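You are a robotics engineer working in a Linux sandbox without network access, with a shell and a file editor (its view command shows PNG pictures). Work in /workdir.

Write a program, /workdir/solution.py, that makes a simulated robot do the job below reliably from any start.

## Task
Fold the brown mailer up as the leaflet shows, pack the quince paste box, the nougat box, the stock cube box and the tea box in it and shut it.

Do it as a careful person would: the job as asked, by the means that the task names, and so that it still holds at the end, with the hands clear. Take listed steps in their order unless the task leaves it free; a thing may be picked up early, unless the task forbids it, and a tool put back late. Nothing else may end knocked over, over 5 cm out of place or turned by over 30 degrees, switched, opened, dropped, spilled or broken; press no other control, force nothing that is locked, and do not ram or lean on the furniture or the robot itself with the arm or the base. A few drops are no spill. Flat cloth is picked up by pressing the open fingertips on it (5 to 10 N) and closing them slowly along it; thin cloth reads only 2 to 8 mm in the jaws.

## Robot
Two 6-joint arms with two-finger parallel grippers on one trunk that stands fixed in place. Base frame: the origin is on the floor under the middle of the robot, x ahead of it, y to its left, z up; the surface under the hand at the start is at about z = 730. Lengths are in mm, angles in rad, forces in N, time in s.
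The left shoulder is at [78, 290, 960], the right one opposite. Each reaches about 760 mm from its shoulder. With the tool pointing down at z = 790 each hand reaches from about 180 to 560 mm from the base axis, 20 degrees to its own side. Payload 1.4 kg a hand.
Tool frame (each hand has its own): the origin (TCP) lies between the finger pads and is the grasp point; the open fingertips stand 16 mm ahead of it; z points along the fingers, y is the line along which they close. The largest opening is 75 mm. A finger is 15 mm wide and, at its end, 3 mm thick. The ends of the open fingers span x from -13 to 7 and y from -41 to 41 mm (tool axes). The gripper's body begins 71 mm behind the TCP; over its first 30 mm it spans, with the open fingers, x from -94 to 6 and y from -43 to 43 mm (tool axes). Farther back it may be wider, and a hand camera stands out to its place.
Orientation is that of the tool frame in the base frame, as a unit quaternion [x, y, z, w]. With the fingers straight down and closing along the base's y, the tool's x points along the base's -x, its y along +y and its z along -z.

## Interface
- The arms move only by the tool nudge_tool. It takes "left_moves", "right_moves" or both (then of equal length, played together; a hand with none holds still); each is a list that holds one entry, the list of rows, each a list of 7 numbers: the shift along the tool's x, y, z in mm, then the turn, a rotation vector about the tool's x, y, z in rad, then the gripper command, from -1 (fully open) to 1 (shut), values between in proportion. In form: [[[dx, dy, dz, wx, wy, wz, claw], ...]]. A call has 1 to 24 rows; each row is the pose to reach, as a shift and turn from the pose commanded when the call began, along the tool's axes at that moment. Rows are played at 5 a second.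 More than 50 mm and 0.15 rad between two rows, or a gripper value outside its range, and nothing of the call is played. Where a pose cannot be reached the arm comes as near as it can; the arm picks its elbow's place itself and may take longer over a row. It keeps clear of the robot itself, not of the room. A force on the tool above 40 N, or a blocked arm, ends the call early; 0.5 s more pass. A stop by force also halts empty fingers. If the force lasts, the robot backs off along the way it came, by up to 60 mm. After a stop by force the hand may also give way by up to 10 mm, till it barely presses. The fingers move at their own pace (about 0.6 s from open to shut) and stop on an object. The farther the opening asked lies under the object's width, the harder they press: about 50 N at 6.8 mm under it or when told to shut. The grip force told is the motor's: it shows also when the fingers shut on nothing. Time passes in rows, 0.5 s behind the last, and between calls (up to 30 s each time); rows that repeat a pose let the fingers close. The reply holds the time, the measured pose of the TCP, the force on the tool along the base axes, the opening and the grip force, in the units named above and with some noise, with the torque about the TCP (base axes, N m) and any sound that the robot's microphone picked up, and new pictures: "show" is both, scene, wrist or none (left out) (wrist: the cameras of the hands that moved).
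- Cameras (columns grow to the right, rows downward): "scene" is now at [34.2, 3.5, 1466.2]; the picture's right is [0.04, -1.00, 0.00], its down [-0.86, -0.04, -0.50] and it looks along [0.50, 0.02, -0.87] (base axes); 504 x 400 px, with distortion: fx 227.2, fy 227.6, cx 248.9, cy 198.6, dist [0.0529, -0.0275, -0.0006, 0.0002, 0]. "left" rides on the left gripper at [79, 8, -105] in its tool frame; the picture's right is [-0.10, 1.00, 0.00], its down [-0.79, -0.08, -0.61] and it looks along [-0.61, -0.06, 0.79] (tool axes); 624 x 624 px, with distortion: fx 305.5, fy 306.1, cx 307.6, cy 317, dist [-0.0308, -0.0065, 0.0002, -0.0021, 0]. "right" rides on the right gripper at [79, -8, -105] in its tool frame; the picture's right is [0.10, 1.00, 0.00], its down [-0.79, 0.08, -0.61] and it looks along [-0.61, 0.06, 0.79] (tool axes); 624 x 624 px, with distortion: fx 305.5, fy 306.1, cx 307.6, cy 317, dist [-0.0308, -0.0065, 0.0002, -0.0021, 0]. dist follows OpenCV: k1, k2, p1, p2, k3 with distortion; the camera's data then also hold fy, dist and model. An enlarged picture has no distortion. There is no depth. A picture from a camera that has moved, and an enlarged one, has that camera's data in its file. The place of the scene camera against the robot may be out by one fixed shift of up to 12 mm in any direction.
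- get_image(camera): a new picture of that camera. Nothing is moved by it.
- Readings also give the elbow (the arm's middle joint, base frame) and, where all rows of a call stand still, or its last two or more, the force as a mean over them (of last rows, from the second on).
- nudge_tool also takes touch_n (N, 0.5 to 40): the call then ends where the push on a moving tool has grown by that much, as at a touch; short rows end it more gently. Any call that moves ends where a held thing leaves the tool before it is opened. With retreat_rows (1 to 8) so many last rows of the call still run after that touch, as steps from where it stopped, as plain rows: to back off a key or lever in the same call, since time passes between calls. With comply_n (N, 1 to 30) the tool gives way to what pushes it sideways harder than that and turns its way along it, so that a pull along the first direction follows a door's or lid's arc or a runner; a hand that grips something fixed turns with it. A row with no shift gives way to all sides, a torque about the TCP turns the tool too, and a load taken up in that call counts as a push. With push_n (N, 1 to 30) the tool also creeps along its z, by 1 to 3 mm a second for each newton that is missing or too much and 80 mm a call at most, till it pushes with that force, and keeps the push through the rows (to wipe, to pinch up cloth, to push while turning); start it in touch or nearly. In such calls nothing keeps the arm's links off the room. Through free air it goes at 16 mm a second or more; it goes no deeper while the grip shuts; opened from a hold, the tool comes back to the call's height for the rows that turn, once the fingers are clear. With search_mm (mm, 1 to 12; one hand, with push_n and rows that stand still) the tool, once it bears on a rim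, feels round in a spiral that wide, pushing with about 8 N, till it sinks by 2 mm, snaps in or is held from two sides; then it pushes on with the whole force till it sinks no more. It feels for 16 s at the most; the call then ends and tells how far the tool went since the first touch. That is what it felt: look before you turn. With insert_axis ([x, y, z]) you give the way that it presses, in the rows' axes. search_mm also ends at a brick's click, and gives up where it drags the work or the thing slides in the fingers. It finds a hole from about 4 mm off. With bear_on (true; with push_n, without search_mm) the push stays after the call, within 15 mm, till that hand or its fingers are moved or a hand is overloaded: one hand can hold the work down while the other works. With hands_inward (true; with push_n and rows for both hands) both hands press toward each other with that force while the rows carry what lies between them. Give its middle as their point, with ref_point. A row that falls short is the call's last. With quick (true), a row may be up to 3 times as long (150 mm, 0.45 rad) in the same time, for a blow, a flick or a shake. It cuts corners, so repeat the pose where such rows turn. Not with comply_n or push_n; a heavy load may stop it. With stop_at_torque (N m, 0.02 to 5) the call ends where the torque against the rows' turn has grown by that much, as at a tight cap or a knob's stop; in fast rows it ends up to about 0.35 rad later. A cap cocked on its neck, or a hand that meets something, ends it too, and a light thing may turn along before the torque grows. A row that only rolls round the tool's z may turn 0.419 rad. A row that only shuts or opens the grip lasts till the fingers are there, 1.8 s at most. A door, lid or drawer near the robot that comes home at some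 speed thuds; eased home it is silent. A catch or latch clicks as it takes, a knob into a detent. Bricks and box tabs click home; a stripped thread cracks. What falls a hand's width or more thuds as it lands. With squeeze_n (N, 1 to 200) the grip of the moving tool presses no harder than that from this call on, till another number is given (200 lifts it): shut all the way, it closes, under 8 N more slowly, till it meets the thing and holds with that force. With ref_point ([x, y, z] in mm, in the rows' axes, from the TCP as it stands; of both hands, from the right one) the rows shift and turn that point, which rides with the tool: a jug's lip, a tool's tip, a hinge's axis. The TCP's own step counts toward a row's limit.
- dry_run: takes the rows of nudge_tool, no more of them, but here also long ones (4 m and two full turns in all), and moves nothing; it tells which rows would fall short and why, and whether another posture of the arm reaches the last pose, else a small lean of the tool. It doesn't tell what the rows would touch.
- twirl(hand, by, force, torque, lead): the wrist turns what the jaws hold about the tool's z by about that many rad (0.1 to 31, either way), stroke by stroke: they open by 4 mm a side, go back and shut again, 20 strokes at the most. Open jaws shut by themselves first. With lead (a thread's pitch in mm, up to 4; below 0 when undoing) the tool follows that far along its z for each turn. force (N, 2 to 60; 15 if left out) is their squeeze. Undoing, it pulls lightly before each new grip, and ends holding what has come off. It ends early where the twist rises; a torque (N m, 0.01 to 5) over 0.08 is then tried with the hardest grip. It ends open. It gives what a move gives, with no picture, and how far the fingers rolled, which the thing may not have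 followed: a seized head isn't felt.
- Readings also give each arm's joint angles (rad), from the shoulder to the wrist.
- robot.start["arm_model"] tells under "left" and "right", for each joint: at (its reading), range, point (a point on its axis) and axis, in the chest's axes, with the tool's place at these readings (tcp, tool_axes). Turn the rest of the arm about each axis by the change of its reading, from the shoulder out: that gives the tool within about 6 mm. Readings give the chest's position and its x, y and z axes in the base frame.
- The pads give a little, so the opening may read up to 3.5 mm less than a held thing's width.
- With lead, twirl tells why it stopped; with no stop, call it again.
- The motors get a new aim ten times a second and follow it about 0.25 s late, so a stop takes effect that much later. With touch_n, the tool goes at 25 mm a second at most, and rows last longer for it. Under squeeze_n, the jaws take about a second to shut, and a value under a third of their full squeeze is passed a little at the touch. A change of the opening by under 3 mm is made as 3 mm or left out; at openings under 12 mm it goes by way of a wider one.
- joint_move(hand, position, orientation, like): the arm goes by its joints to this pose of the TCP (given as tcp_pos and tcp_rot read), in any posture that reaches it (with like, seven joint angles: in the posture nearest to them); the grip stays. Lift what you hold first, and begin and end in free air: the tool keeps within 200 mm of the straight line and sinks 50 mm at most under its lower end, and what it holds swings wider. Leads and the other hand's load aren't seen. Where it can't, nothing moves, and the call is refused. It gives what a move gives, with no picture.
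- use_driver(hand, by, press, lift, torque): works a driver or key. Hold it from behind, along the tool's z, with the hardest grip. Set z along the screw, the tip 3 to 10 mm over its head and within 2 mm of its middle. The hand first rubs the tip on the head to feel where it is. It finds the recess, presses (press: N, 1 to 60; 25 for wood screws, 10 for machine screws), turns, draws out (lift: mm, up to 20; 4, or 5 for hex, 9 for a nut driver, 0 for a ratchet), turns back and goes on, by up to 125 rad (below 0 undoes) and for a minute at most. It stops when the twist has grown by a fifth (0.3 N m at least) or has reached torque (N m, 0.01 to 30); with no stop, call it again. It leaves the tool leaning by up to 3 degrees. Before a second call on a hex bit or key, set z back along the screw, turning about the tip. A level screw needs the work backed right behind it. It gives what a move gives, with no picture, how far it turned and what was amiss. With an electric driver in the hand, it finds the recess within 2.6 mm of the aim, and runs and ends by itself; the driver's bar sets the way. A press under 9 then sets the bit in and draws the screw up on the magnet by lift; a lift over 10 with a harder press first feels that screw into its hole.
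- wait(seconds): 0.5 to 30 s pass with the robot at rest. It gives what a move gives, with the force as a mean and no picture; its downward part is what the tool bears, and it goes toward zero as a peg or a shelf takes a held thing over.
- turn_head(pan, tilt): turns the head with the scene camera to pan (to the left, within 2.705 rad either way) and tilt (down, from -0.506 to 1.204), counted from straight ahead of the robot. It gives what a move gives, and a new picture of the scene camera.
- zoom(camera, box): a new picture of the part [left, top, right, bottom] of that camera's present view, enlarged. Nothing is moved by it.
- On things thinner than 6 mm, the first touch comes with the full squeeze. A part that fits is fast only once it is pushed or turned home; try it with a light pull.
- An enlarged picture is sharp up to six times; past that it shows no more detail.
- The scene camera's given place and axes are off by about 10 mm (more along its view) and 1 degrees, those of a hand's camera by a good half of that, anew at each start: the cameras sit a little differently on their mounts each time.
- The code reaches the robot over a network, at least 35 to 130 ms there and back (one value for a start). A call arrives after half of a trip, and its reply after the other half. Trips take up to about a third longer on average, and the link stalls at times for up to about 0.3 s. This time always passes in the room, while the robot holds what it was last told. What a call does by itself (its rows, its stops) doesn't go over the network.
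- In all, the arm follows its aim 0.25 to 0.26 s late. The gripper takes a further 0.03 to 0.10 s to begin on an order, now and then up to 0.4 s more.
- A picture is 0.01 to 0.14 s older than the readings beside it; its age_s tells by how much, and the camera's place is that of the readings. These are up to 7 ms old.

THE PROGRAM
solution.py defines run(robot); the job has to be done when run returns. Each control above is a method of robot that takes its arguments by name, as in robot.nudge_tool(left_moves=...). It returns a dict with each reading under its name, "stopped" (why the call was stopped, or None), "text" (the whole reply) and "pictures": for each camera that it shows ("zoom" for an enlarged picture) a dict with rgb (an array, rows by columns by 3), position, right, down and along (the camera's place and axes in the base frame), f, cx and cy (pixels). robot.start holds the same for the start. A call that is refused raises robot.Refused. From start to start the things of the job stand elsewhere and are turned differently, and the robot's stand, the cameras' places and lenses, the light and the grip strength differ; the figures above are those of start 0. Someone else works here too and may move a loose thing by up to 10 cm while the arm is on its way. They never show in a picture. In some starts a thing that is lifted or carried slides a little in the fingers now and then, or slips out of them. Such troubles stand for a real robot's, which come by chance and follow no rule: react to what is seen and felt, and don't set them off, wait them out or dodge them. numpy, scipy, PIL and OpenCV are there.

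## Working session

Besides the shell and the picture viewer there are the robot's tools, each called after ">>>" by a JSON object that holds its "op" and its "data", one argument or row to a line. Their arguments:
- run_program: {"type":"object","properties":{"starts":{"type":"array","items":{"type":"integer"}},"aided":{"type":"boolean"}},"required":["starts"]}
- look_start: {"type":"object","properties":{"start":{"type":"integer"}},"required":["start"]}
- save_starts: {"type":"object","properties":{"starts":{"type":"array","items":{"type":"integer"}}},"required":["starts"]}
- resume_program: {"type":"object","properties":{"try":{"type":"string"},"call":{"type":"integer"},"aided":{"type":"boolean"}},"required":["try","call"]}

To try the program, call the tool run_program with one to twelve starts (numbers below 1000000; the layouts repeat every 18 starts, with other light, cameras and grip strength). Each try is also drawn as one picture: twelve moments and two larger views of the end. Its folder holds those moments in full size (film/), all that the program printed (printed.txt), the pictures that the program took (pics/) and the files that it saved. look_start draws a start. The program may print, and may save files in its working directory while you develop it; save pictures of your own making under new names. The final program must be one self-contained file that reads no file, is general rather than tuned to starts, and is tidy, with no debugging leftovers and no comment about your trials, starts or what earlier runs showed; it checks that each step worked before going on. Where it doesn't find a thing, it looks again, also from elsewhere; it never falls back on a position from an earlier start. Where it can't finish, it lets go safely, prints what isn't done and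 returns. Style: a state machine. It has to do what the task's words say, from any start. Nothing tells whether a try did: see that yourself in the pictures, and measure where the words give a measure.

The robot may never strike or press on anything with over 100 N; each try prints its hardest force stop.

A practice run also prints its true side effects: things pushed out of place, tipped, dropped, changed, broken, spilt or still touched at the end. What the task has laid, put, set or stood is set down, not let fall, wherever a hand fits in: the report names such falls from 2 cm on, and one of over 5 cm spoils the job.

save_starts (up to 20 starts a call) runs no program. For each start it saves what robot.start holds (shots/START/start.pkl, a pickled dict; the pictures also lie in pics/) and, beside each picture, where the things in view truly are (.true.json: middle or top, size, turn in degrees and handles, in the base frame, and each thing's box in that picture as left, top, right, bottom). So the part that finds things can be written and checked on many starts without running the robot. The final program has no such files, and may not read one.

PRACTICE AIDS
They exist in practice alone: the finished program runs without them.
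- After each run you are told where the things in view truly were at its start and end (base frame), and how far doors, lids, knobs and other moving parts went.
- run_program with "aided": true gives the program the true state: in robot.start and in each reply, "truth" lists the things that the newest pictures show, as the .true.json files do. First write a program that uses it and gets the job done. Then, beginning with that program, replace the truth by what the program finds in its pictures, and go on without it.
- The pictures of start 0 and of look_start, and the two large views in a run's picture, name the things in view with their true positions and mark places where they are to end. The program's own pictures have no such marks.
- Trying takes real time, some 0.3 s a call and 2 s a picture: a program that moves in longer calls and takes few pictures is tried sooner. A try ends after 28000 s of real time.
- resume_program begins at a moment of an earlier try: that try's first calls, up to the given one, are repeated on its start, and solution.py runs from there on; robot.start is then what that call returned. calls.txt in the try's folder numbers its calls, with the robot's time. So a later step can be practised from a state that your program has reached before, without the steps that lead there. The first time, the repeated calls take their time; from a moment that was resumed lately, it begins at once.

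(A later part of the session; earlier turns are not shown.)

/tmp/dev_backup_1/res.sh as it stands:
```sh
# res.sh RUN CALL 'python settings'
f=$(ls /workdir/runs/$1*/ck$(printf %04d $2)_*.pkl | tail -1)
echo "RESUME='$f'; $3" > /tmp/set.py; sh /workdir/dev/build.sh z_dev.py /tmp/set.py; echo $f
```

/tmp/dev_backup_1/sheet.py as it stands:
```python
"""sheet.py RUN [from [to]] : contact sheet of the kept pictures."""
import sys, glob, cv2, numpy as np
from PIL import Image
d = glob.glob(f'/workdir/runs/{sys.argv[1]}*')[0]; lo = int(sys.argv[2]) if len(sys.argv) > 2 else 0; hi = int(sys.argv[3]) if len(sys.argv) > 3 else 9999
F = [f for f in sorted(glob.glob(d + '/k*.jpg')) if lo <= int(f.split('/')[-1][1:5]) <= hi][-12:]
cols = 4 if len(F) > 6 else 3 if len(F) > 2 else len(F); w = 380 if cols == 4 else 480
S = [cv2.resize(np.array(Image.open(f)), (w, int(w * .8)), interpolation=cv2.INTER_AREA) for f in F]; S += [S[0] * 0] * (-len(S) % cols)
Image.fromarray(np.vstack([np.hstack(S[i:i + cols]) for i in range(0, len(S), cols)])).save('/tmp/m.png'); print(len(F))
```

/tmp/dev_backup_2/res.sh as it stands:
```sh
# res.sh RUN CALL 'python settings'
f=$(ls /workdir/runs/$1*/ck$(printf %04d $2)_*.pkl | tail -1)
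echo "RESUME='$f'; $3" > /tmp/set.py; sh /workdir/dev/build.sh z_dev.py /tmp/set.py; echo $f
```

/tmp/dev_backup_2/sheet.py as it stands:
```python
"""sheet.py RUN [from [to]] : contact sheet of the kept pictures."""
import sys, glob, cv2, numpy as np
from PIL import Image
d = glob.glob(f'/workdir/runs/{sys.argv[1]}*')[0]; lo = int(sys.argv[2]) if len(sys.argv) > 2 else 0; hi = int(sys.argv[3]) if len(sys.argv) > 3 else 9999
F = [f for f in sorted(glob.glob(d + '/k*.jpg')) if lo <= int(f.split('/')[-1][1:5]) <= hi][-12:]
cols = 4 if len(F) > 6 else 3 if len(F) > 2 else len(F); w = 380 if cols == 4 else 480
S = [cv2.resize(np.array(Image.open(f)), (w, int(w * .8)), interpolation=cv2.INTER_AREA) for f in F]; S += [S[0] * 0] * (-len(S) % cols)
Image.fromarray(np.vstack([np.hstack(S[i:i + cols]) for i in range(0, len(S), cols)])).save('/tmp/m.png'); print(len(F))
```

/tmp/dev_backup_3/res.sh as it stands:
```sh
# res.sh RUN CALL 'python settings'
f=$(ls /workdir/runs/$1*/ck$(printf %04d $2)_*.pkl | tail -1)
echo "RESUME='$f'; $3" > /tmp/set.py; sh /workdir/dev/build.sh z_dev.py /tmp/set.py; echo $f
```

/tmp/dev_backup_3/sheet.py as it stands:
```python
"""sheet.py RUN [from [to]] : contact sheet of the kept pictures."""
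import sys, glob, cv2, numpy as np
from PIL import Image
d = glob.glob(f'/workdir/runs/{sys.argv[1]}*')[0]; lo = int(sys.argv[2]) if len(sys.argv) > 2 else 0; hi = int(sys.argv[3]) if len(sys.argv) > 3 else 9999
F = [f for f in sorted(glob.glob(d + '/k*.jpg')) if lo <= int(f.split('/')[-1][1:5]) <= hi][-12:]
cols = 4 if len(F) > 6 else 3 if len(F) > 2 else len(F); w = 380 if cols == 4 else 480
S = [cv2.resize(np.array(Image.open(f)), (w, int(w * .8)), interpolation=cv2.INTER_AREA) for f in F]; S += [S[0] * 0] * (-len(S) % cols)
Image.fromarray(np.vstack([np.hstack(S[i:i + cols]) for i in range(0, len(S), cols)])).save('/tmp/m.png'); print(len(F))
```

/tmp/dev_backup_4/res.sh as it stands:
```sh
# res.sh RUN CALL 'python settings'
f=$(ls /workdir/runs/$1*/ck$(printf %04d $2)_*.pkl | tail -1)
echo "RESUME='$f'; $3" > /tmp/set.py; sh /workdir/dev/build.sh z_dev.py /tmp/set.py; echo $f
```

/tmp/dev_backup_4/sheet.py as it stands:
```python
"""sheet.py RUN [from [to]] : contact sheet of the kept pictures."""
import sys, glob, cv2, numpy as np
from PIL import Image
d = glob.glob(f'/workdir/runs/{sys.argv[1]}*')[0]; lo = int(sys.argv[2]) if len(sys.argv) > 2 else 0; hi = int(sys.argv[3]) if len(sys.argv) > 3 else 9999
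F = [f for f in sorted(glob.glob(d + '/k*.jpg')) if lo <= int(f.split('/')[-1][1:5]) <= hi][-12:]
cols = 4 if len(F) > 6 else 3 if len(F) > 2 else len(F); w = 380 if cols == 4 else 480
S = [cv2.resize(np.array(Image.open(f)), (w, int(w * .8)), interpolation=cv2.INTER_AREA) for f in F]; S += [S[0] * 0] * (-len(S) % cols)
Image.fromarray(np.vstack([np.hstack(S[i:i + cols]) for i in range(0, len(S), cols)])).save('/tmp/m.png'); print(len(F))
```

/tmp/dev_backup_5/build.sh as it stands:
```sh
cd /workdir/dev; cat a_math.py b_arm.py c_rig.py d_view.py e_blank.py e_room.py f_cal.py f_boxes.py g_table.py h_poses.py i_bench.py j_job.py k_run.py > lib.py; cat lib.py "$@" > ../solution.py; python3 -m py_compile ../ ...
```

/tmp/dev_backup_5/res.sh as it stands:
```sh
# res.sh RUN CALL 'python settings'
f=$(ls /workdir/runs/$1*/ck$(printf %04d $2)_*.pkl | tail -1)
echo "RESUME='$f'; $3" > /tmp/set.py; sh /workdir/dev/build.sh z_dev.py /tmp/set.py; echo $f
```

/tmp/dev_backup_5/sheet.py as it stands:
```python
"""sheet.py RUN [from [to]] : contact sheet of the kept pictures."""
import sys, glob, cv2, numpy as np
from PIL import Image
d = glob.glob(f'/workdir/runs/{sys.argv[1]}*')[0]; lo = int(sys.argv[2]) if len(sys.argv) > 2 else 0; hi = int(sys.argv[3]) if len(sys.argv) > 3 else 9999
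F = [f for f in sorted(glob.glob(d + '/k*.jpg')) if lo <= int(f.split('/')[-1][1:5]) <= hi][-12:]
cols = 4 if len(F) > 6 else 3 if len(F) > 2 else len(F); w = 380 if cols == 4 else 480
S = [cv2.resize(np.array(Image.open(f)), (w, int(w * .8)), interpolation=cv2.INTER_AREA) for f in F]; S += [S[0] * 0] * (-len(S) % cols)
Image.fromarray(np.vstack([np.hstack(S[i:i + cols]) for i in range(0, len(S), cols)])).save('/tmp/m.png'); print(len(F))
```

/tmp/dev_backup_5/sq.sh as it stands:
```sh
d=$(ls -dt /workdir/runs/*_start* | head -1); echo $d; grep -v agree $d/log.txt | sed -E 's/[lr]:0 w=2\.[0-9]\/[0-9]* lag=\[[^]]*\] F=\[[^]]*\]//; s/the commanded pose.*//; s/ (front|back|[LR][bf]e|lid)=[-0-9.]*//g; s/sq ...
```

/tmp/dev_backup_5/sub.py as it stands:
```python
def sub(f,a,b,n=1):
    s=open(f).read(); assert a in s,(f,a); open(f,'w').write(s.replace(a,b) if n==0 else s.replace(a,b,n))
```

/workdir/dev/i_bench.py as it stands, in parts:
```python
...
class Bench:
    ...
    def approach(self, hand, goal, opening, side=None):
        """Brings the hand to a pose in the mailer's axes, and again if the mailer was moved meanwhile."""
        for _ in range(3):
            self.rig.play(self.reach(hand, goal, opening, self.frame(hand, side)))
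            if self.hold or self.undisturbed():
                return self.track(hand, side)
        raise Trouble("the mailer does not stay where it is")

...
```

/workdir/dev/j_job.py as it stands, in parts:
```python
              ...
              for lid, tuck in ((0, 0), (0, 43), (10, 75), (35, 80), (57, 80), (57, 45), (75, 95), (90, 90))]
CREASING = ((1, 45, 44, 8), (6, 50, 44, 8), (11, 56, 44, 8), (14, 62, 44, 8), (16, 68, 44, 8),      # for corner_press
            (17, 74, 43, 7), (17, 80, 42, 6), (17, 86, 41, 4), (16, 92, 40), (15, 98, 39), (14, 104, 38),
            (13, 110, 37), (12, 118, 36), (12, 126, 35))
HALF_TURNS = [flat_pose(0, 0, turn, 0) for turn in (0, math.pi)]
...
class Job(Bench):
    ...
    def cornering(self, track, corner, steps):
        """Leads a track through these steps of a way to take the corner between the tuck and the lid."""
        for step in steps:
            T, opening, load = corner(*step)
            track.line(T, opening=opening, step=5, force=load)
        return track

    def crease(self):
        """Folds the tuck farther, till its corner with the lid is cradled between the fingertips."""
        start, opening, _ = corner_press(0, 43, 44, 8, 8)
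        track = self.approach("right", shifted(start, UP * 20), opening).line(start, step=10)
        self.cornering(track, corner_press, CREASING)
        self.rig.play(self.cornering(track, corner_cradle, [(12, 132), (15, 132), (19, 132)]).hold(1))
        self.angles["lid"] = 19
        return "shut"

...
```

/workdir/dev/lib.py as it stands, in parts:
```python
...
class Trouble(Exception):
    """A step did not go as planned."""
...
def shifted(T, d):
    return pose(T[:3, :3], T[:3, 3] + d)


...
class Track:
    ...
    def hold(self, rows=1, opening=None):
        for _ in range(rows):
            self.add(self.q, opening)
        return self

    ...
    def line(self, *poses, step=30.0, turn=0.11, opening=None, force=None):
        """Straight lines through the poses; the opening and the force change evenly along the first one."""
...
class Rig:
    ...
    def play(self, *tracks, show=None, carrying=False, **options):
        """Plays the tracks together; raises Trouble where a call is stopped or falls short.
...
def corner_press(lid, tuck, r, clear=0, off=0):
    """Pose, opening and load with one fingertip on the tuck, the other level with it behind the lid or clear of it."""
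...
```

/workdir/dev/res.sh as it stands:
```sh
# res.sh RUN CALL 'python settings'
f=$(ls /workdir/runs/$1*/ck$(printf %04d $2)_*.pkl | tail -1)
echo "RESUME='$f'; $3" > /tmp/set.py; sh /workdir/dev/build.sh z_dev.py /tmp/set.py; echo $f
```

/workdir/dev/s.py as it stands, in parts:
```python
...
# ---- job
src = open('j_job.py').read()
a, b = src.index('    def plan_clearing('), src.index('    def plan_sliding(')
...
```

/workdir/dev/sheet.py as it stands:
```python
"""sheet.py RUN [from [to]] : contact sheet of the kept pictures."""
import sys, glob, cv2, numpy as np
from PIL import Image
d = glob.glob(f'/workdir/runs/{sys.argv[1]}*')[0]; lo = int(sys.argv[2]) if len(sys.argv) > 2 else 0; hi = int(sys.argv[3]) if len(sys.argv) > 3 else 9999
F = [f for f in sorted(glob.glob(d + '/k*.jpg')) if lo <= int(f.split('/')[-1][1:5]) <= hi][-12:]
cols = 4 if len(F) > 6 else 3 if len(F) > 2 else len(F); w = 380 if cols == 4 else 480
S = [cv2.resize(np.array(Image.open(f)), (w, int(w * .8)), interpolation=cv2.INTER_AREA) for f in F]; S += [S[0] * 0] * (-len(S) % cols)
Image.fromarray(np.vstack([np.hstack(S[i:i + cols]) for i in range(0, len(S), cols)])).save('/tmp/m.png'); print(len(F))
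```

```bash
cd /workdir/dev; sed -n 150,224p h_poses.py; ls ../runs/182_start235/*.jpg | tail -22
```

```text
    return np.array([0, 56.5, 57.3]) + (109.5 - back) * slope(90 - lid) + off * slope(180 - lid)


def on_tuck(lid, tuck, r, off=HALF):
    """A point of the tuck, r from its crease and off its middle plane."""
    return on_lid(lid, 0, 0) + r * slope(90 - lid - tuck) + off * slope(180 - lid - tuck)


def tuck_pinch(tuck, r=29):
    lid = -tuck / 22
    u = 5 + (r - 29) * math.tan(math.radians(27))
    return touching(facing(slope(90 - lid - tuck), 27), TIP, on_tuck(lid, tuck, r, 0) + u * U)


def tuck_load(tuck, moment, down, backward=0.0):
    return np.r_[0, backward, -down, np.cross(-29 * slope(90 - tuck), -down * UP) + moment * U]


def spanning(near, far):
    """The pose that puts the fingertips on these two points, and its opening."""
    y = unit(far - near)
    return touching(facing(np.array([0, -y[2], y[1]]), 33), (4, 0, 16), (near + far) / 2), np.linalg.norm(far - near)


def springing(angle, peak):
    """The share of its full moment with which a crease pushes back at this angle, once it was folded to the peak."""
    return np.clip((angle - 0.57 * peak + 6) / (0.43 * peak + 6), 0, 1)


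def corner_load(lid, tuck, near, far, on_near, on_far):
    """The load of two fingertips that press on the tuck and on the lid with these forces."""
    near_push, far_push = -on_near * slope(180 - lid - tuck), -on_far * slope(180 - lid)
    return np.r_[near_push + far_push, np.cross((near - far) / 2, near_push - far_push)]


def corner_press(lid, tuck, r, clear=0, off=0):
    """Pose, opening and load with one fingertip on the tuck, the other level with it behind the lid or clear of it."""
    near, back = on_tuck(lid, tuck, r, HALF + off), min(66, -r * cosd(lid + tuck) / cosd(lid))
    far = on_lid(lid, back)
    far += (0, (far[2] - near[2]) * math.tan(math.radians(lid)) + clear, near[2] - far[2])
    on_near = 220 / r * springing(tuck, 86)
    on_far = 0 if clear else max(0, min(240, 17 * lid) - on_near * (r + 109.5 * cosd(tuck))) / (109.5 - back)
    load = corner_load(lid, tuck, near, far, on_near, on_far)
    if clear:
        far[1] = max(far[1], near[1] + 46)
    return *spanning(near, far), load


def corner_cradle(lid, tuck, share=1.0, clear=0, rest=0):
    """Pose, opening and load with one fingertip bending the lid and one folding the tuck, with a share of its force."""
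    moment = 230 * np.clip((lid - rest) / max(13.5, 0.7 * rest), 0, 1)
    back = min(40, -34 * cosd(lid + tuck) / cosd(lid))
    near, far, on_near = on_tuck(lid, tuck, 34), on_lid(lid, back, HALF + clear), 210 / 34 * share
    on_far = max(0, moment - on_near * (34 + 109.5 * cosd(tuck))) / (109.5 - back)
    return *spanning(near, far), corner_load(lid, tuck, near, far, on_near, on_far)


def back_stop(v, w):
    """The shut fingertips behind the upright back wall."""
    return touching(facing(slope(103), 48), TIP, (6, v, w))


def lid_press(lid, pitch):
    """One fingertip on the lid, the other one swung round it by pitch."""
    far = on_lid(lid, 40)
    return spanning(far - 55 * slope(90 + pitch), far)[0]


LID_VIEW = touching(facing(UP, 42), TIP, (140, -10, 165))


def box_grasp(name, tilt, depth=14):
    """In the box's axes: the fingers across the box, the tail and the camera leaning toward -x by tilt."""
    R = rot([0, -math.radians(tilt), 0]) @ DOWN
    return touching(R, TIP, (4 * sind(tilt), 0, BOXES[name][2] / 2 - depth + 6 * abs(sind(tilt))))
../runs/182_start235/k0438_recover.jpg
../runs/182_start235/k0444_catch_lid.jpg
../runs/182_start235/k0446_catch_lid.jpg
../runs/182_start235/k0456_recover.jpg
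../runs/182_start235/k0462_catch_lid.jpg
../runs/182_start235/k0464_catch_lid.jpg
../runs/182_start235/k0474_recover.jpg
../runs/182_start235/k0480_catch_lid.jpg
../runs/182_start235/k0483_catch_lid.jpg
../runs/182_start235/k0496_shut.jpg
../runs/182_start235/k0505_recover.jpg
../runs/182_start235/k0511_catch_lid.jpg
../runs/182_start235/k0514_catch_lid.jpg
../runs/182_start235/k0527_shut.jpg
../runs/182_start235/k0536_recover.jpg
../runs/182_start235/k0542_catch_lid.jpg
../runs/182_start235/k0544_catch_lid.jpg
../runs/182_start235/k0554_recover.jpg
../runs/182_start235/k0560_catch_lid.jpg
../runs/182_start235/k0563_catch_lid.jpg
../runs/182_start235/k0576_shut.jpg
../runs/182_start235/k0582_end.jpg
```

```bash
cd /workdir/dev; sh res.sh 182_start235 357 "WATCH=('crease','shut'); FINE={'crease':4}; STOP='shut'"; cat sq.sh rq.sh
```

```text
/workdir/runs/182_start235/ck0357_crease.pkl
d=$(ls -dt /workdir/runs/*_start* | head -1); echo $d; grep -v agree $d/log.txt | sed -E 's/[lr]:0 w=2\.[0-9]\/[0-9]* (lag=\[[^]]*\]) F=\[[^]]*\]/H\1/; s/the commanded pose.*//; s/ (lid|[LR][bf]e|[LR]wing)=[-0-9.]*//g; s/ [LR][a-z]*=-?[0-9]\.[0-9]\b//g; s/squeeze_side//' | cut -c1-150
d=$(ls -dt /workdir/runs/*_start* | head -1); echo $d; grep -E '^==|^!!|boxes|path|heard|stopped|fit_box|drag' $d/log.txt | sed -E 's/ t=.*//; s/the commanded pose.*//' | uniq | cut -c1-${1:-160}
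```

>>> {"op": "resume_program", "data": {
  "try": "182_start235",
  "call": 357,
  "aided": true
}}

```text
start 235: the program ran to its end; ended at 792 s after 26 calls; force stops 0; side effects: ob box lid is still touched; ob box flap is still touched; picture: runs/186_start235/film.png
truly, at the start (base frame, mm): brown mailer middle [349.0, -27.0, 731.0], turned -55.0 degrees; quince paste box middle [424.0, 272.0, 739.0], turned -38.0 degrees; brown mailer inside top [353.0, -24.0, 733.0], turned -55.0 degrees; nougat box middle [302.0, -346.0, 739.0], turned -103.0 degrees; stock cube box middle [314.0, 303.0, 739.0], turned 126.0 degrees; tea box middle [489.0, -282.0, 739.0], turned 179.0 degrees; brown mailer left back ear middle [348.0, 119.0, 731.0], turned to 0.0 degrees (shut 90.0, open 0.0); brown mailer left outer wall middle [276.0, 77.0, 731.0], turned to -0.0 degrees (shut 90.0, open 0.0); brown mailer left wall top middle [257.0, 103.0, 731.0], turned to 0.0 degrees (shut 90.0, open 0.0); brown mailer left inner wall middle [239.0, 128.0, 731.0], turned to 0.0 degrees (shut 90.0, open 0.0); brown mailer left lid wing middle [425.0, 159.0, 731.0], turned to 0.0 degrees (shut 90.0, open 0.0); brown mailer left front ear middle [212.0, 22.0, 731.0], turned to -0.0 degrees (shut 90.0, open 0.0); brown mailer back wall middle [419.0, 23.0, 731.0], turned to -0.0 degrees (shut 90.0, open 0.0); brown mailer lid middle [487.0, 71.0, 731.0], turned to -0.0 degrees (shut 90.0, open 0.0); brown mailer right front ear middle [351.0, -173.0, 731.0], turned to -0.0 degrees (shut 90.0, open 0.0); brown mailer front wall middle [280.0, -76.0, 731.0], turned to 0.0 degrees (shut 90.0, open 0.0)
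truly, at the end (base frame, mm): brown mailer middle [408.0, 0.0, 731.0], turned -91.0 degrees; quince paste box middle [409.0, 34.0, 742.0], turned -1.0 degrees; brown mailer inside top [412.0, 0.0, 733.0], turned -91.0 degrees; nougat box middle [385.0, 3.0, 761.0], turned -94.0 degrees; stock cube box middle [437.0, 1.0, 761.0], turned -91.0 degrees; tea box middle [413.0, -33.0, 742.0], turned 178.0 degrees; brown mailer tuck flap middle [424.0, 0.0, 873.0], turned to 135.8 degrees (shut 90.0, open 0.0); brown mailer lid middle [450.0, -1.0, 842.0], turned to 12.7 degrees (shut 90.0, open 0.0); brown mailer right lid wing middle [428.0, -87.0, 838.0], turned to 91.3 degrees (shut 90.0, open 0.0); brown mailer left lid wing middle [431.0, 87.0, 838.0], turned to 90.0 degrees (shut 90.0, open 0.0); brown mailer back wall middle [464.0, -1.0, 760.0], turned to 91.3 degrees (shut 90.0, open 0.0); brown mailer right wall top middle [406.0, -95.0, 788.0], turned to 91.7 degrees (shut 90.0, open 0.0); brown mailer left wall top middle [410.0, 96.0, 788.0], turned to 92.4 degrees (shut 90.0, open 0.0); brown mailer front wall middle [351.0, 2.0, 760.0], turned to 89.5 degrees (shut 90.0, open 0.0); brown mailer right inner wall middle [406.0, -91.0, 760.0], turned to 87.6 degrees (shut 90.0, open 0.0); brown mailer right back ear middle [437.0, -95.0, 758.0], turned to 89.5 degrees (shut 90.0, open 0.0)
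truly, parts that move: brown mailer left back ear turns from 90 (shut) to 0 (open) degrees: 0 at the start, -96.5 to 158.9 on the way, 89.5 at the end; brown mailer left outer wall turns from 90 (shut) to 0 (open) degrees: -0 at the start, -3.8 to 90.4 on the way, 89.5 at the end; brown mailer left wall top turns from 90 (shut) to 0 (open) degrees: 0 at the start, -0.4 to 98.4 on the way, 92.4 at the end; brown mailer left inner wall turns from 90 (shut) to 0 (open) degrees: 0 at the start, -0.2 to 98.1 on the way, 86.8 at the end; brown mailer left lid wing turns from 90 (shut) to 0 (open) degrees: 0 at the start, -2.9 to 165.8 on the way, 90 at the end; brown mailer left front ear turns from 90 (shut) to 0 (open) degrees: -0 at the start, -0 to 90 on the way, 89.5 at the end; brown mailer back wall turns from 90 (shut) to 0 (open) degrees: -0 at the start, -0.1 to 138.1 on the way, 91.3 at the end; brown mailer lid turns from 90 (shut) to 0 (open) degrees: -0 at the start, -1.5 to 13.3 on the way, 12.7 at the end
```

```bash
cd /workdir/dev; d=$(ls -d ../runs/* | sort -V | tail -1); echo $d; grep -v agree $d/log.txt | cut -c1-230; python3 sheet.py $(basename $d)
```

```text
../runs/186_start235
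== crease call 357 t=0 cpu=1
[358]   approach r:4 w=46.0/0 lag=[0 0 1] F=[ 2 -1 -2]
[359]   watch [412.0, 1.0, 731.0] -91.0 0 back=89 front=89 Ltop=92 Lwing=90 Rinner=88 Router=90 Rtop=92 Rwing=91 tuck=44
[360]   approach r:4 w=46.0/0 lag=[0 0 1] F=[ 2 -4 -2]
[361]   watch [412.0, 1.0, 731.0] -91.0 0 back=89 Ltop=92 Lwing=90 Rbe=90 Rinner=88 Router=90 Rtop=92 Rwing=91 tuck=44
[362]   approach r:2 w=46.0/0 lag=[1 0 0] F=[ 1 -2 -1]
[363]   watch [412.0, 1.0, 731.0] -91.0 0 back=89 Lbe=90 Ltop=92 Lwing=90 Rbe=90 Rinner=88 Rtop=92 Rwing=91 tuck=44
[364]   locate [414.4  -0.5] turn -0.8 d=2.5 share=0.95 lid=-1 right wing=92 | true [412.0, 1.0, 731.0] -91.0 0 back=89 Lbe=90 Ltop=92 Lwing=90 Rbe=90 Rinner=88 Rtop=92 Rwing=91 tuck=44
[365]   crease r:4 w=46.0/0 lag=[-1 -1  2] F=[-2  3  2]
[366]   watch [412.0, 1.0, 731.0] -91.0 0 back=89 Ltop=92 Lwing=90 Rbe=90 Rinner=88 Router=90 Rtop=92 Rwing=91 tuck=48
[367]   crease r:4 w=46.0/0 lag=[-1 -2  2] F=[-1  2  2]
[368]   watch [412.0, 1.0, 731.0] -91.0 0 back=90 front=89 Ltop=92 Lwing=90 lid=3 Rbe=90 Rinner=88 Rtop=92 Rwing=91 tuck=55
[369]   crease r:4 w=46.0/0 lag=[ 0 -2  0] F=[-2  3  3]
[370]   watch [412.0, 1.0, 731.0] -91.0 0 back=90 front=89 Ltop=92 Lwing=90 lid=6 Rbe=90 Rinner=88 Rtop=92 Rwing=91 tuck=62
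[371]   crease r:4 w=49.0/0 lag=[ 0 -3 -1] F=[-2  2  2]
[372]   watch [412.0, 1.0, 731.0] -91.0 0 back=91 front=89 Ltop=92 Lwing=90 lid=10 Rinner=88 Router=90 Rtop=92 Rwing=91 tuck=67
[373]   crease r:4 w=52.0/0 lag=[ 0  0 -2] F=[-1  1  3]
[374]   watch [412.0, 1.0, 731.0] -91.0 0 back=91 front=89 Ltop=92 Lwing=90 lid=12 Rinner=88 Router=90 Rtop=92 Rwing=91 tuck=79
[375]   crease r:4 w=43.0/0 lag=[ 3  3 -1] F=[-1 -1  5]
[376]   watch [412.0, 1.0, 731.0] -91.0 0 back=91 front=90 Ltop=92 Lwing=90 lid=13 Rinner=88 Router=90 Rtop=92 Rwing=91 tuck=97
[377]   crease r:4 w=34.8/2 lag=[ 2 -4  0] F=[ 1 -3  5]
[378]   watch [412.0, 1.0, 731.0] -91.0 0 back=91 front=90 Ltop=92 Lwing=90 lid=13 Rbe=90 Rinner=88 Rtop=92 Rwing=91 tuck=114
[379]   crease r:4 w=29.5/2 lag=[ 1 -1  2] F=[-1  2  4]
[380]   watch [408.0, 0.0, 731.0] -91.0 0 back=91 front=90 Ltop=92 Lwing=90 lid=12 Rbe=90 Rinner=88 Rtop=92 Rwing=91 tuck=132
[381]   crease r:2 w=29.0/2 lag=[1 1 0] F=[0 1 5]
[382]   watch [408.0, 0.0, 731.0] -91.0 0 back=91 front=90 Ltop=92 Lwing=90 lid=13 Rbe=90 Rinner=88 Rtop=92 Rwing=91 tuck=136
== shut call 382 t=791 cpu=1
[383] END [408.0, 0.0, 731.0] -91.0 0 back=91 front=90 Ltop=92 Lwing=90 lid=13 Rbe=90 Rinner=88 Rtop=92 Rwing=91 tuck=136
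time 791.2
12
```

```bash
cd /workdir/dev; sh res.sh 182_start235 357 "WATCH=('crease',); STOP='shut'"
```

```text
/workdir/runs/182_start235/ck0357_crease.pkl
```

>>> {"op": "resume_program", "data": {
  "try": "182_start235",
  "call": 357,
  "aided": true
}}

```text
start 235: the program ran to its end; ended at 783 s after 7 calls; force stops 0; side effects: ob box lid is still touched; ob box flap is still touched; picture: runs/187_start235/film.png
truly, at the start (base frame, mm): brown mailer middle [349.0, -27.0, 731.0], turned -55.0 degrees; quince paste box middle [424.0, 272.0, 739.0], turned -38.0 degrees; brown mailer inside top [353.0, -24.0, 733.0], turned -55.0 degrees; nougat box middle [302.0, -346.0, 739.0], turned -103.0 degrees; stock cube box middle [314.0, 303.0, 739.0], turned 126.0 degrees; tea box middle [489.0, -282.0, 739.0], turned 179.0 degrees; brown mailer left back ear middle [348.0, 119.0, 731.0], turned to 0.0 degrees (shut 90.0, open 0.0); brown mailer left outer wall middle [276.0, 77.0, 731.0], turned to -0.0 degrees (shut 90.0, open 0.0); brown mailer left wall top middle [257.0, 103.0, 731.0], turned to 0.0 degrees (shut 90.0, open 0.0); brown mailer left inner wall middle [239.0, 128.0, 731.0], turned to 0.0 degrees (shut 90.0, open 0.0); brown mailer left lid wing middle [425.0, 159.0, 731.0], turned to 0.0 degrees (shut 90.0, open 0.0); brown mailer left front ear middle [212.0, 22.0, 731.0], turned to -0.0 degrees (shut 90.0, open 0.0); brown mailer back wall middle [419.0, 23.0, 731.0], turned to -0.0 degrees (shut 90.0, open 0.0); brown mailer lid middle [487.0, 71.0, 731.0], turned to -0.0 degrees (shut 90.0, open 0.0); brown mailer right front ear middle [351.0, -173.0, 731.0], turned to -0.0 degrees (shut 90.0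, open 0.0); brown mailer front wall middle [280.0, -76.0, 731.0], turned to 0.0 degrees (shut 90.0, open 0.0)
truly, at the end (base frame, mm): brown mailer middle [412.0, 1.0, 731.0], turned -91.0 degrees; quince paste box middle [412.0, 34.0, 742.0], turned 0.0 degrees; brown mailer inside top [416.0, 1.0, 733.0], turned -91.0 degrees; nougat box middle [388.0, 3.0, 761.0], turned -93.0 degrees; stock cube box middle [440.0, 2.0, 761.0], turned -90.0 degrees; tea box middle [417.0, -32.0, 742.0], turned 179.0 degrees; brown mailer tuck flap middle [457.0, 0.0, 918.0], turned to 40.7 degrees (shut 90.0, open 0.0); brown mailer lid middle [470.0, 0.0, 843.0], turned to -2.7 degrees (shut 90.0, open 0.0); brown mailer right lid wing middle [449.0, -86.0, 845.0], turned to 91.3 degrees (shut 90.0, open 0.0); brown mailer left lid wing middle [450.0, 87.0, 845.0], turned to 90.0 degrees (shut 90.0, open 0.0); brown mailer back wall middle [468.0, 0.0, 760.0], turned to 90.2 degrees (shut 90.0, open 0.0); brown mailer right wall top middle [411.0, -94.0, 788.0], turned to 91.6 degrees (shut 90.0, open 0.0); brown mailer left wall top middle [413.0, 96.0, 788.0], turned to 92.4 degrees (shut 90.0, open 0.0); brown mailer right back ear middle [442.0, -95.0, 759.0], turned to 89.5 degrees (shut 90.0, open 0.0); brown mailer right inner wall middle [411.0, -91.0, 760.0], turned to 87.7 degrees (shut 90.0, open 0.0); brown mailer front wall middle [355.0, 1.0, 760.0], turned to 89.4 degrees (shut 90.0, open 0.0)
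truly, parts that move: brown mailer left back ear turns from 90 (shut) to 0 (open) degrees: 0 at the start, 0 to 89.5 on the way, 89.5 at the end; brown mailer left outer wall turns from 90 (shut) to 0 (open) degrees: -0 at the start, -0 to -0 on the way, -0 at the end; brown mailer left wall top turns from 90 (shut) to 0 (open) degrees: 0 at the start, 0 to 92.4 on the way, 92.4 at the end; brown mailer left inner wall turns from 90 (shut) to 0 (open) degrees: 0 at the start, 0 to 0 on the way, 0 at the end; brown mailer left lid wing turns from 90 (shut) to 0 (open) degrees: 0 at the start, 0 to 90 on the way, 90 at the end; brown mailer left front ear turns from 90 (shut) to 0 (open) degrees: -0 at the start, -0 to -0 on the way, -0 at the end; brown mailer back wall turns from 90 (shut) to 0 (open) degrees: -0 at the start, -0 to 91.2 on the way, 90.2 at the end; brown mailer lid turns from 90 (shut) to 0 (open) degrees: -0 at the start, -2.7 to 0.5 on the way, -2.7 at the end
```

```bash
cd /workdir/dev; d=$(ls -d ../runs/* | sort -V | tail -1); echo $d; grep -v agree $d/log.txt | cut -c1-200; cat $d/calls.txt | tail -8; grep -h "crease r:" ../runs/1[78]*/log.txt | sed 's/.*crease r://' | sort | uniq | head -50
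```

```text
../runs/187_start235
== crease call 357 t=0 cpu=0
[358]   approach r:10 w=46.0/0 lag=[ 1 -2  2] F=[ 1 -1 -1]
[359]   watch [412.0, 1.0, 731.0] -91.0 0 back=89 Lbe=90 Ltop=92 Lwing=90 Rbe=90 Rinner=88 Rtop=92 Rwing=91 tuck=44
[360]   locate [414.4  -0.6] turn -0.8 d=2.5 share=0.95 lid=-1 right wing=92 | true [412.0, 1.0, 731.0] -91.0 0 back=89 Lbe=90 Ltop=92 Lwing=90 Rbe=90 Rinner=88 Rtop=92 Rwing=91 tuck=44
[362]   crease r:34 w=28.5/1 lag=[-2 25 31] F=[ 2  2 12]
[363]   watch [412.0, 1.0, 731.0] -91.0 0 back=90 front=89 Ltop=92 Lwing=90 lid=-3 Rbe=90 Rinner=88 Rtop=92 Rwing=91 tuck=41
== shut call 363 t=782 cpu=1
[364] END [412.0, 1.0, 731.0] -91.0 0 back=90 front=89 Ltop=92 Lwing=90 lid=-3 Rbe=90 Rinner=88 Rtop=92 Rwing=91 tuck=41
time 782.2
357 771.0 s nudge_tool
358 773.8 s nudge_tool
359 773.9 s zoom
360 774.0 s zoom
361 779.6 s nudge_tool
362 782.2 s nudge_tool
363 782.4 s zoom
364 782.5 s zoom
2 w=29.0/2 lag=[1 1 0] F=[0 1 5]
34 w=27.2/2 lag=[ 1 -4 -1] F=[ 1 -1  6]
34 w=27.4/2 lag=[ 0 -4  2] F=[0 0 7]
34 w=27.4/3 lag=[ 0 -4  5] F=[-1  1  7]
34 w=27.6/3 lag=[ 1 -3  3] F=[-1  2  6]
34 w=28.0/2 lag=[ 1 -4  4] F=[0 1 7]
34 w=28.1/2 lag=[ 1 -5  4] F=[0 1 7]
34 w=28.1/2 lag=[ 1 -6  2] F=[-1  1  6]
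34 w=28.1/4 lag=[  1 -10   3] F=[-1  1  8]
34 w=28.3/2 lag=[ 1 -4  3] F=[0 0 8]
34 w=28.3/2 lag=[ 1 -9  2] F=[ 1 -1  7]
34 w=28.4/2 lag=[ 1 -4  3] F=[-1  1  6]
34 w=28.4/2 lag=[ 1 -4  3] F=[-1  2  6]
34 w=28.4/3 lag=[ 1 -6  5] F=[0 1 7]
34 w=28.5/1 lag=[-1 25 31] F=[ 3  1 12]
34 w=28.5/1 lag=[-2 25 31] F=[ 2  2 12]
34 w=28.5/2 lag=[ 1 -3  4] F=[0 2 6]
34 w=28.7/2 lag=[ 1 -7  1] F=[-1  2  7]
34 w=28.9/2 lag=[1 3 0] F=[-1  3  5]
34 w=28.9/3 lag=[ 1 -9  4] F=[-1  0  8]
34 w=30.2/4 lag=[-1  1  6] F=[-2  4  6]
4 w=29.5/2 lag=[ 1 -1  2] F=[-1  2  4]
4 w=34.8/2 lag=[ 2 -4  0] F=[ 1 -3  5]
4 w=43.0/0 lag=[ 3  3 -1] F=[-1 -1  5]
4 w=46.0/0 lag=[ 0 -2  0] F=[-2  3  3]
4 w=46.0/0 lag=[-1 -1  2] F=[-2  3  2]
4 w=46.0/0 lag=[-1 -2  2] F=[-1  2  2]
4 w=49.0/0 lag=[ 0 -3 -1] F=[-2  2  2]
4 w=52.0/0 lag=[ 0  0 -2] F=[-1  1  3]
```

```bash
cd /workdir/dev; cat > /workdir/solution.py <<'E'
import numpy as np
from PIL import Image
def run(robot):
    z = robot.zoom(camera="scene", box=[190, 150, 316, 250])["pictures"]["zoom"]["rgb"]
    r = robot.get_image(camera="right")["pictures"]["right"]["rgb"]
    Image.fromarray(z).save("z.png"); Image.fromarray(r).save("r.png")
E
python3 - <<'E'
from PIL import Image
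d='/workdir/runs/187_start235/'
a=[Image.open(d+f).convert('RGB') for f in ('k0359_crease.jpg','k0363_crease.jpg')]
m=Image.new('RGB',(a[0].width*2,400))
for i,x in enumerate(a): m.paste(x,(i*a[0].width,0))
m=m.resize((int(m.width*1.4),560)); m.save('/tmp/m.png')
E
```

```text
(no output)
```

View /tmp/m.png

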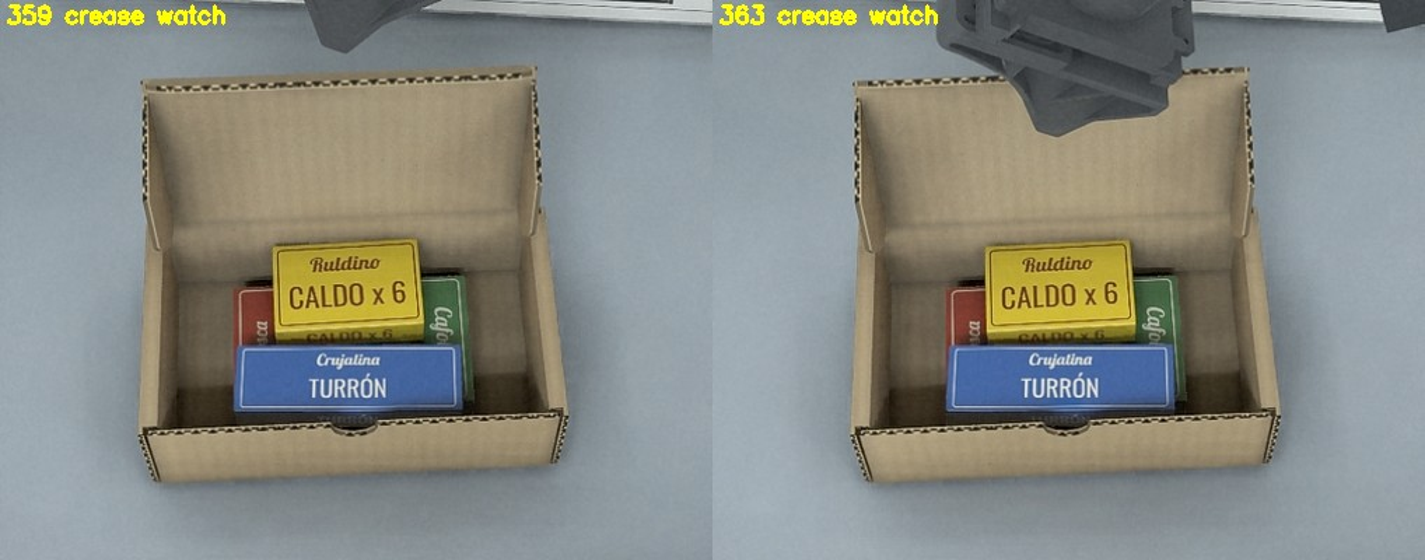

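```bash
cd /workdir/dev; grep -n '"tuck"' e_blank.py | head -3; cat > /tmp/e.py <<'E'
from sub import sub
sub('j_job.py', '''CREASING = ((1, 45, 44, 8), (6, 50, 44, 8), (11, 56, 44, 8), (14, 62, 44, 8), (16, 68, 44, 8),      # for corner_press
            (17, 74, 43, 7), (17, 80, 42, 6), (17, 86, 41, 4), (16, 92, 40), (15, 98, 39), (14, 104, 38),
            (13, 110, 37), (12, 118, 36), (12, 126, 35))''', '''CREASING = ((0, 45, 38, 8), (5, 50, 39, 8), (11, 56, 40, 8), (14, 62, 40, 8), (16, 68, 40, 8),      # for corner_press
            (17, 74, 40, 7), (17, 80, 40, 6), (17, 86, 40, 4), (16, 92, 39), (15, 98, 39), (14, 104, 38),
            (13, 110, 37), (12, 118, 36), (12, 126, 35))''')
sub('j_job.py', '''        start, opening, _ = corner_press(0, 43, 44, 8, 8)
        track = self.approach("right", shifted(start, UP * 20), opening).line(start, step=10)
        self.cornering(track, corner_press, CREASING)
        self.rig.play(self.cornering(track, corner_cradle, [(12, 132), (15, 132), (19, 132)]).hold(1))
''', '''        start, opening, _ = corner_press(-1 - 2 * self.failures["crease"], 43, 37, 8, 8)
        track = self.approach("right", shifted(start, UP * 20), opening).line(start, step=10)
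        self.cornering(track, corner_press, CREASING)
        self.rig.play(self.cornering(track, corner_cradle, [(12, 132), (15, 132), (19, 132)]).hold(1))
        if self.rig.lag("right")[2] > 16:
            raise Trouble("the tuck flap has not given way")
''')
E
PYTHONPATH=. python3 /tmp/e.py; sh res.sh 182_start235 357 "WATCH=('crease','shut')"
```

```text
28:        "tuck": ("lid", (0, 223.3), (1, 0), tuck + mirror(tuck, -1)[::-1])}
172:    limits = {"back": (-5, 92), "lid": (-20, 180) if "tuck" in loose else (-5, 5)}
/workdir/runs/182_start235/ck0357_crease.pkl
```

>>> {"op": "resume_program", "data": {
  "try": "182_start235",
  "call": 357,
  "aided": true
}}

```text
start 235: the program ran to its end; ended at 817 s after 36 calls; force stops 0; side effects: none; picture: runs/188_start235/film.png
truly, at the start (base frame, mm): brown mailer middle [349.0, -27.0, 731.0], turned -55.0 degrees; quince paste box middle [424.0, 272.0, 739.0], turned -38.0 degrees; brown mailer inside top [353.0, -24.0, 733.0], turned -55.0 degrees; nougat box middle [302.0, -346.0, 739.0], turned -103.0 degrees; stock cube box middle [314.0, 303.0, 739.0], turned 126.0 degrees; tea box middle [489.0, -282.0, 739.0], turned 179.0 degrees; brown mailer left back ear middle [348.0, 119.0, 731.0], turned to 0.0 degrees (shut 90.0, open 0.0); brown mailer left outer wall middle [276.0, 77.0, 731.0], turned to -0.0 degrees (shut 90.0, open 0.0); brown mailer left wall top middle [257.0, 103.0, 731.0], turned to 0.0 degrees (shut 90.0, open 0.0); brown mailer left inner wall middle [239.0, 128.0, 731.0], turned to 0.0 degrees (shut 90.0, open 0.0); brown mailer left lid wing middle [425.0, 159.0, 731.0], turned to 0.0 degrees (shut 90.0, open 0.0); brown mailer left front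 ear middle [212.0, 22.0, 731.0], turned to -0.0 degrees (shut 90.0, open 0.0); brown mailer back wall middle [419.0, 23.0, 731.0], turned to -0.0 degrees (shut 90.0, open 0.0); brown mailer lid middle [487.0, 71.0, 731.0], turned to -0.0 degrees (shut 90.0, open 0.0); brown mailer right front ear middle [351.0, -173.0, 731.0], turned to -0.0 degrees (shut 90.0, open 0.0); brown mailer front wall middle [280.0, -76.0, 731.0], turned to 0.0 degrees (shut 90.0, open 0.0)
truly, at the end (base frame, mm): brown mailer middle [402.0, 4.0, 731.0], turned -92.0 degrees; quince paste box middle [404.0, 37.0, 742.0], turned -1.0 degrees; brown mailer inside top [406.0, 3.0, 733.0], turned -92.0 degrees; nougat box middle [380.0, 6.0, 761.0], turned -94.0 degrees; stock cube box middle [431.0, 4.0, 761.0], turned -92.0 degrees; tea box middle [408.0, -29.0, 742.0], turned 178.0 degrees; brown mailer left wall top middle [404.0, 99.0, 788.0], turned to 92.4 degrees (shut 90.0, open 0.0); brown mailer right wall top middle [399.0, -92.0, 788.0], turned to 91.6 degrees (shut 90.0, open 0.0); brown mailer right front ear middle [367.0, -91.0, 759.0], turned to 89.5 degrees (shut 90.0, open 0.0); brown mailer left outer wall middle [405.0, 102.0, 760.0], turned to 89.5 degrees (shut 90.0, open 0.0); brown mailer right outer wall middle [399.0, -95.0, 760.0], turned to 89.5 degrees (shut 90.0, open 0.0); brown mailer left inner wall middle [404.0, 95.0, 760.0], turned to 86.9 degrees (shut 90.0, open 0.0); brown mailer left lid wing middle [404.0, 91.0, 765.0], turned to 90.0 degrees (shut 90.0, open 0.0); brown mailer right inner wall middle [399.0, -88.0, 760.0], turned to 87.7 degrees (shut 90.0, open 0.0); brown mailer right lid wing middle [400.0, -83.0, 765.0], turned to 91.2 degrees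 (shut 90.0, open 0.0)
truly, parts that move: brown mailer left back ear turns from 90 (shut) to 0 (open) degrees: 0 at the start, 0 to 89.5 on the way, 89.5 at the end; brown mailer left outer wall turns from 90 (shut) to 0 (open) degrees: -0 at the start, -0 to 89.5 on the way, 89.5 at the end; brown mailer left wall top turns from 90 (shut) to 0 (open) degrees: 0 at the start, 0 to 92.4 on the way, 92.4 at the end; brown mailer left inner wall turns from 90 (shut) to 0 (open) degrees: 0 at the start, 0 to 86.9 on the way, 86.9 at the end; brown mailer left lid wing turns from 90 (shut) to 0 (open) degrees: 0 at the start, 0 to 90 on the way, 90 at the end; brown mailer left front ear turns from 90 (shut) to 0 (open) degrees: -0 at the start, -0 to 89.5 on the way, 89.5 at the end; brown mailer back wall turns from 90 (shut) to 0 (open) degrees: -0 at the start, -0 to 91.4 on the way, 91.3 at the end; brown mailer lid turns from 90 (shut) to 0 (open) degrees: -0 at the start, -1.2 to 91.1 on the way, 91.1 at the end
The mailer is folded, packed and shut.
```

```bash
cd /workdir/dev; d=$(ls -d ../runs/* | sort -V | tail -1); echo $d; grep -v agree $d/log.txt | sed -E 's/ (back|front|[LR][a-z]*)=[-0-9.]*//g' | cut -c1-200
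```

```text
../runs/188_start235
== crease call 357 t=0 cpu=0
[358]   approach r:10 w=46.0/0 lag=[ 1 -2  3] F=[ 3 -6 -2]
[359]   watch [412.0, 1.0, 731.0] -91.0 0 tuck=44
[360]   locate [414.4  -0.6] turn -0.8 d=2.5 share=0.96 lid=-1 right wing=92 | true [412.0, 1.0, 731.0] -91.0 0 tuck=44
[362]   crease r:34 w=27.5/4 lag=[ 1 -9  6] F=[0 1 8]
[363]   watch [412.0, 1.0, 731.0] -91.0 0 lid=22 tuck=118
== shut call 363 t=782 cpu=1
[364]   shut r:4 w=29.0/6 lag=[ 1 -2 -4] F=[ 0 -1  4]
[365]   watch [411.0, 1.0, 731.0] -91.0 0 lid=26 tuck=135
[366]   shut r:5 w=31.0/2 lag=[2 1 0] F=[-1  2  6]
[367]   watch [411.0, 1.0, 731.0] -91.0 0 lid=29 tuck=136
[368]   shut r:5 w=31.8/2 lag=[ 2  4 -1] F=[-1  1  5]
[369]   watch [411.0, 1.0, 731.0] -91.0 0 lid=34 tuck=140
[370]   shut r:5 w=31.8/2 lag=[1 4 0] F=[0 1 4]
[371]   watch [411.0, 1.0, 731.0] -91.0 0 lid=41 tuck=140
[372]   shut r:5 w=32.0/3 lag=[2 4 1] F=[-2  2  3]
[373]   watch [411.0, 1.0, 731.0] -91.0 0 lid=48 tuck=140
[374]   shut r:5 w=32.0/3 lag=[2 3 0] F=[-1  1  3]
[375]   watch [411.0, 1.0, 731.0] -91.0 0 lid=56 tuck=140
[376]   shut r:5 w=32.0/3 lag=[2 3 2] F=[0 0 4]
[377]   watch [411.0, 1.0, 731.0] -91.0 0 lid=62 tuck=140
[378]   shut r:3 w=37.5/3 lag=[0 2 2] F=[2 1 4]
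[379]   watch [411.0, 1.0, 731.0] -91.0 0 lid=65 tuck=132
[380]   shut r:3 w=43.0/3 lag=[0 2 1] F=[ 2 -1  2]
[381]   watch [410.0, 1.0, 731.0] -91.0 0 lid=67 tuck=124
[383]   press_down r:25 w=54.5/0 lag=[-3 -6 -2] F=[-1  1 10]
[384]   watch [402.0, 4.0, 731.0] -92.0 0 lid=91 tuck=88
[385]   press_down l:3 w=74.8/0 lag=[0 0 4] F=[1 1 0] r:11 w=54.8/0 lag=[ -8 -10   2] F=[0 0 0]
[386]   watch [402.0, 4.0, 731.0] -92.0 0 lid=91 tuck=88
[387]   park l:1 w=74.8/0 lag=[0 0 4] F=[ 0  0 -1]
[388]   watch [402.0, 4.0, 731.0] -92.0 0 lid=91 tuck=88
[389]   look_from r:7 w=74.8/0 lag=[ 1  1 -2] F=[-1  1  0]
[390]   watch [402.0, 4.0, 731.0] -92.0 0 lid=91 tuck=88
[391]   park r:16 w=74.8/0 lag=[1 0 1] F=[ 0 -1 -1]
[392]   watch [402.0, 4.0, 731.0] -92.0 0
[393] END [402.0, 4.0, 731.0] -92.0 0
time 815.7
```

```bash
cd /workdir/dev; echo "WATCH=()" > /tmp/set.py; sh build.sh z_dev.py /tmp/set.py; python3 /tmp/unused.py; awk 'length>120' lib.py; cat sm.py
```

```text
unused def run
"""one line per run: states reached, troubles, final angles"""
import sys,glob,re
for r in sys.argv[1:]:
    for d in sorted(glob.glob(f'/workdir/runs/{r}*')):
        L=open(d+'/log.txt').read().split('\n')
        st=[l.split()[1]+':'+l.split()[3] for l in L if l.startswith('== ')]
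        cnt={}
        for s in st: cnt.setdefault(s.split(':')[0],[]).append(s.split(':')[1])
        print(d.split('/')[-1],' '.join(k+':'+','.join(v) for k,v in cnt.items() if k not in('survey','lay_out')))
        for l in L:
            if l.startswith('!!') or 'FAIL' in l or ' END' in l or 'thud' in l or ('stopped' in l and 'held thing' not in l) or 'out of reach' in l: print('    ',l[:210])
```

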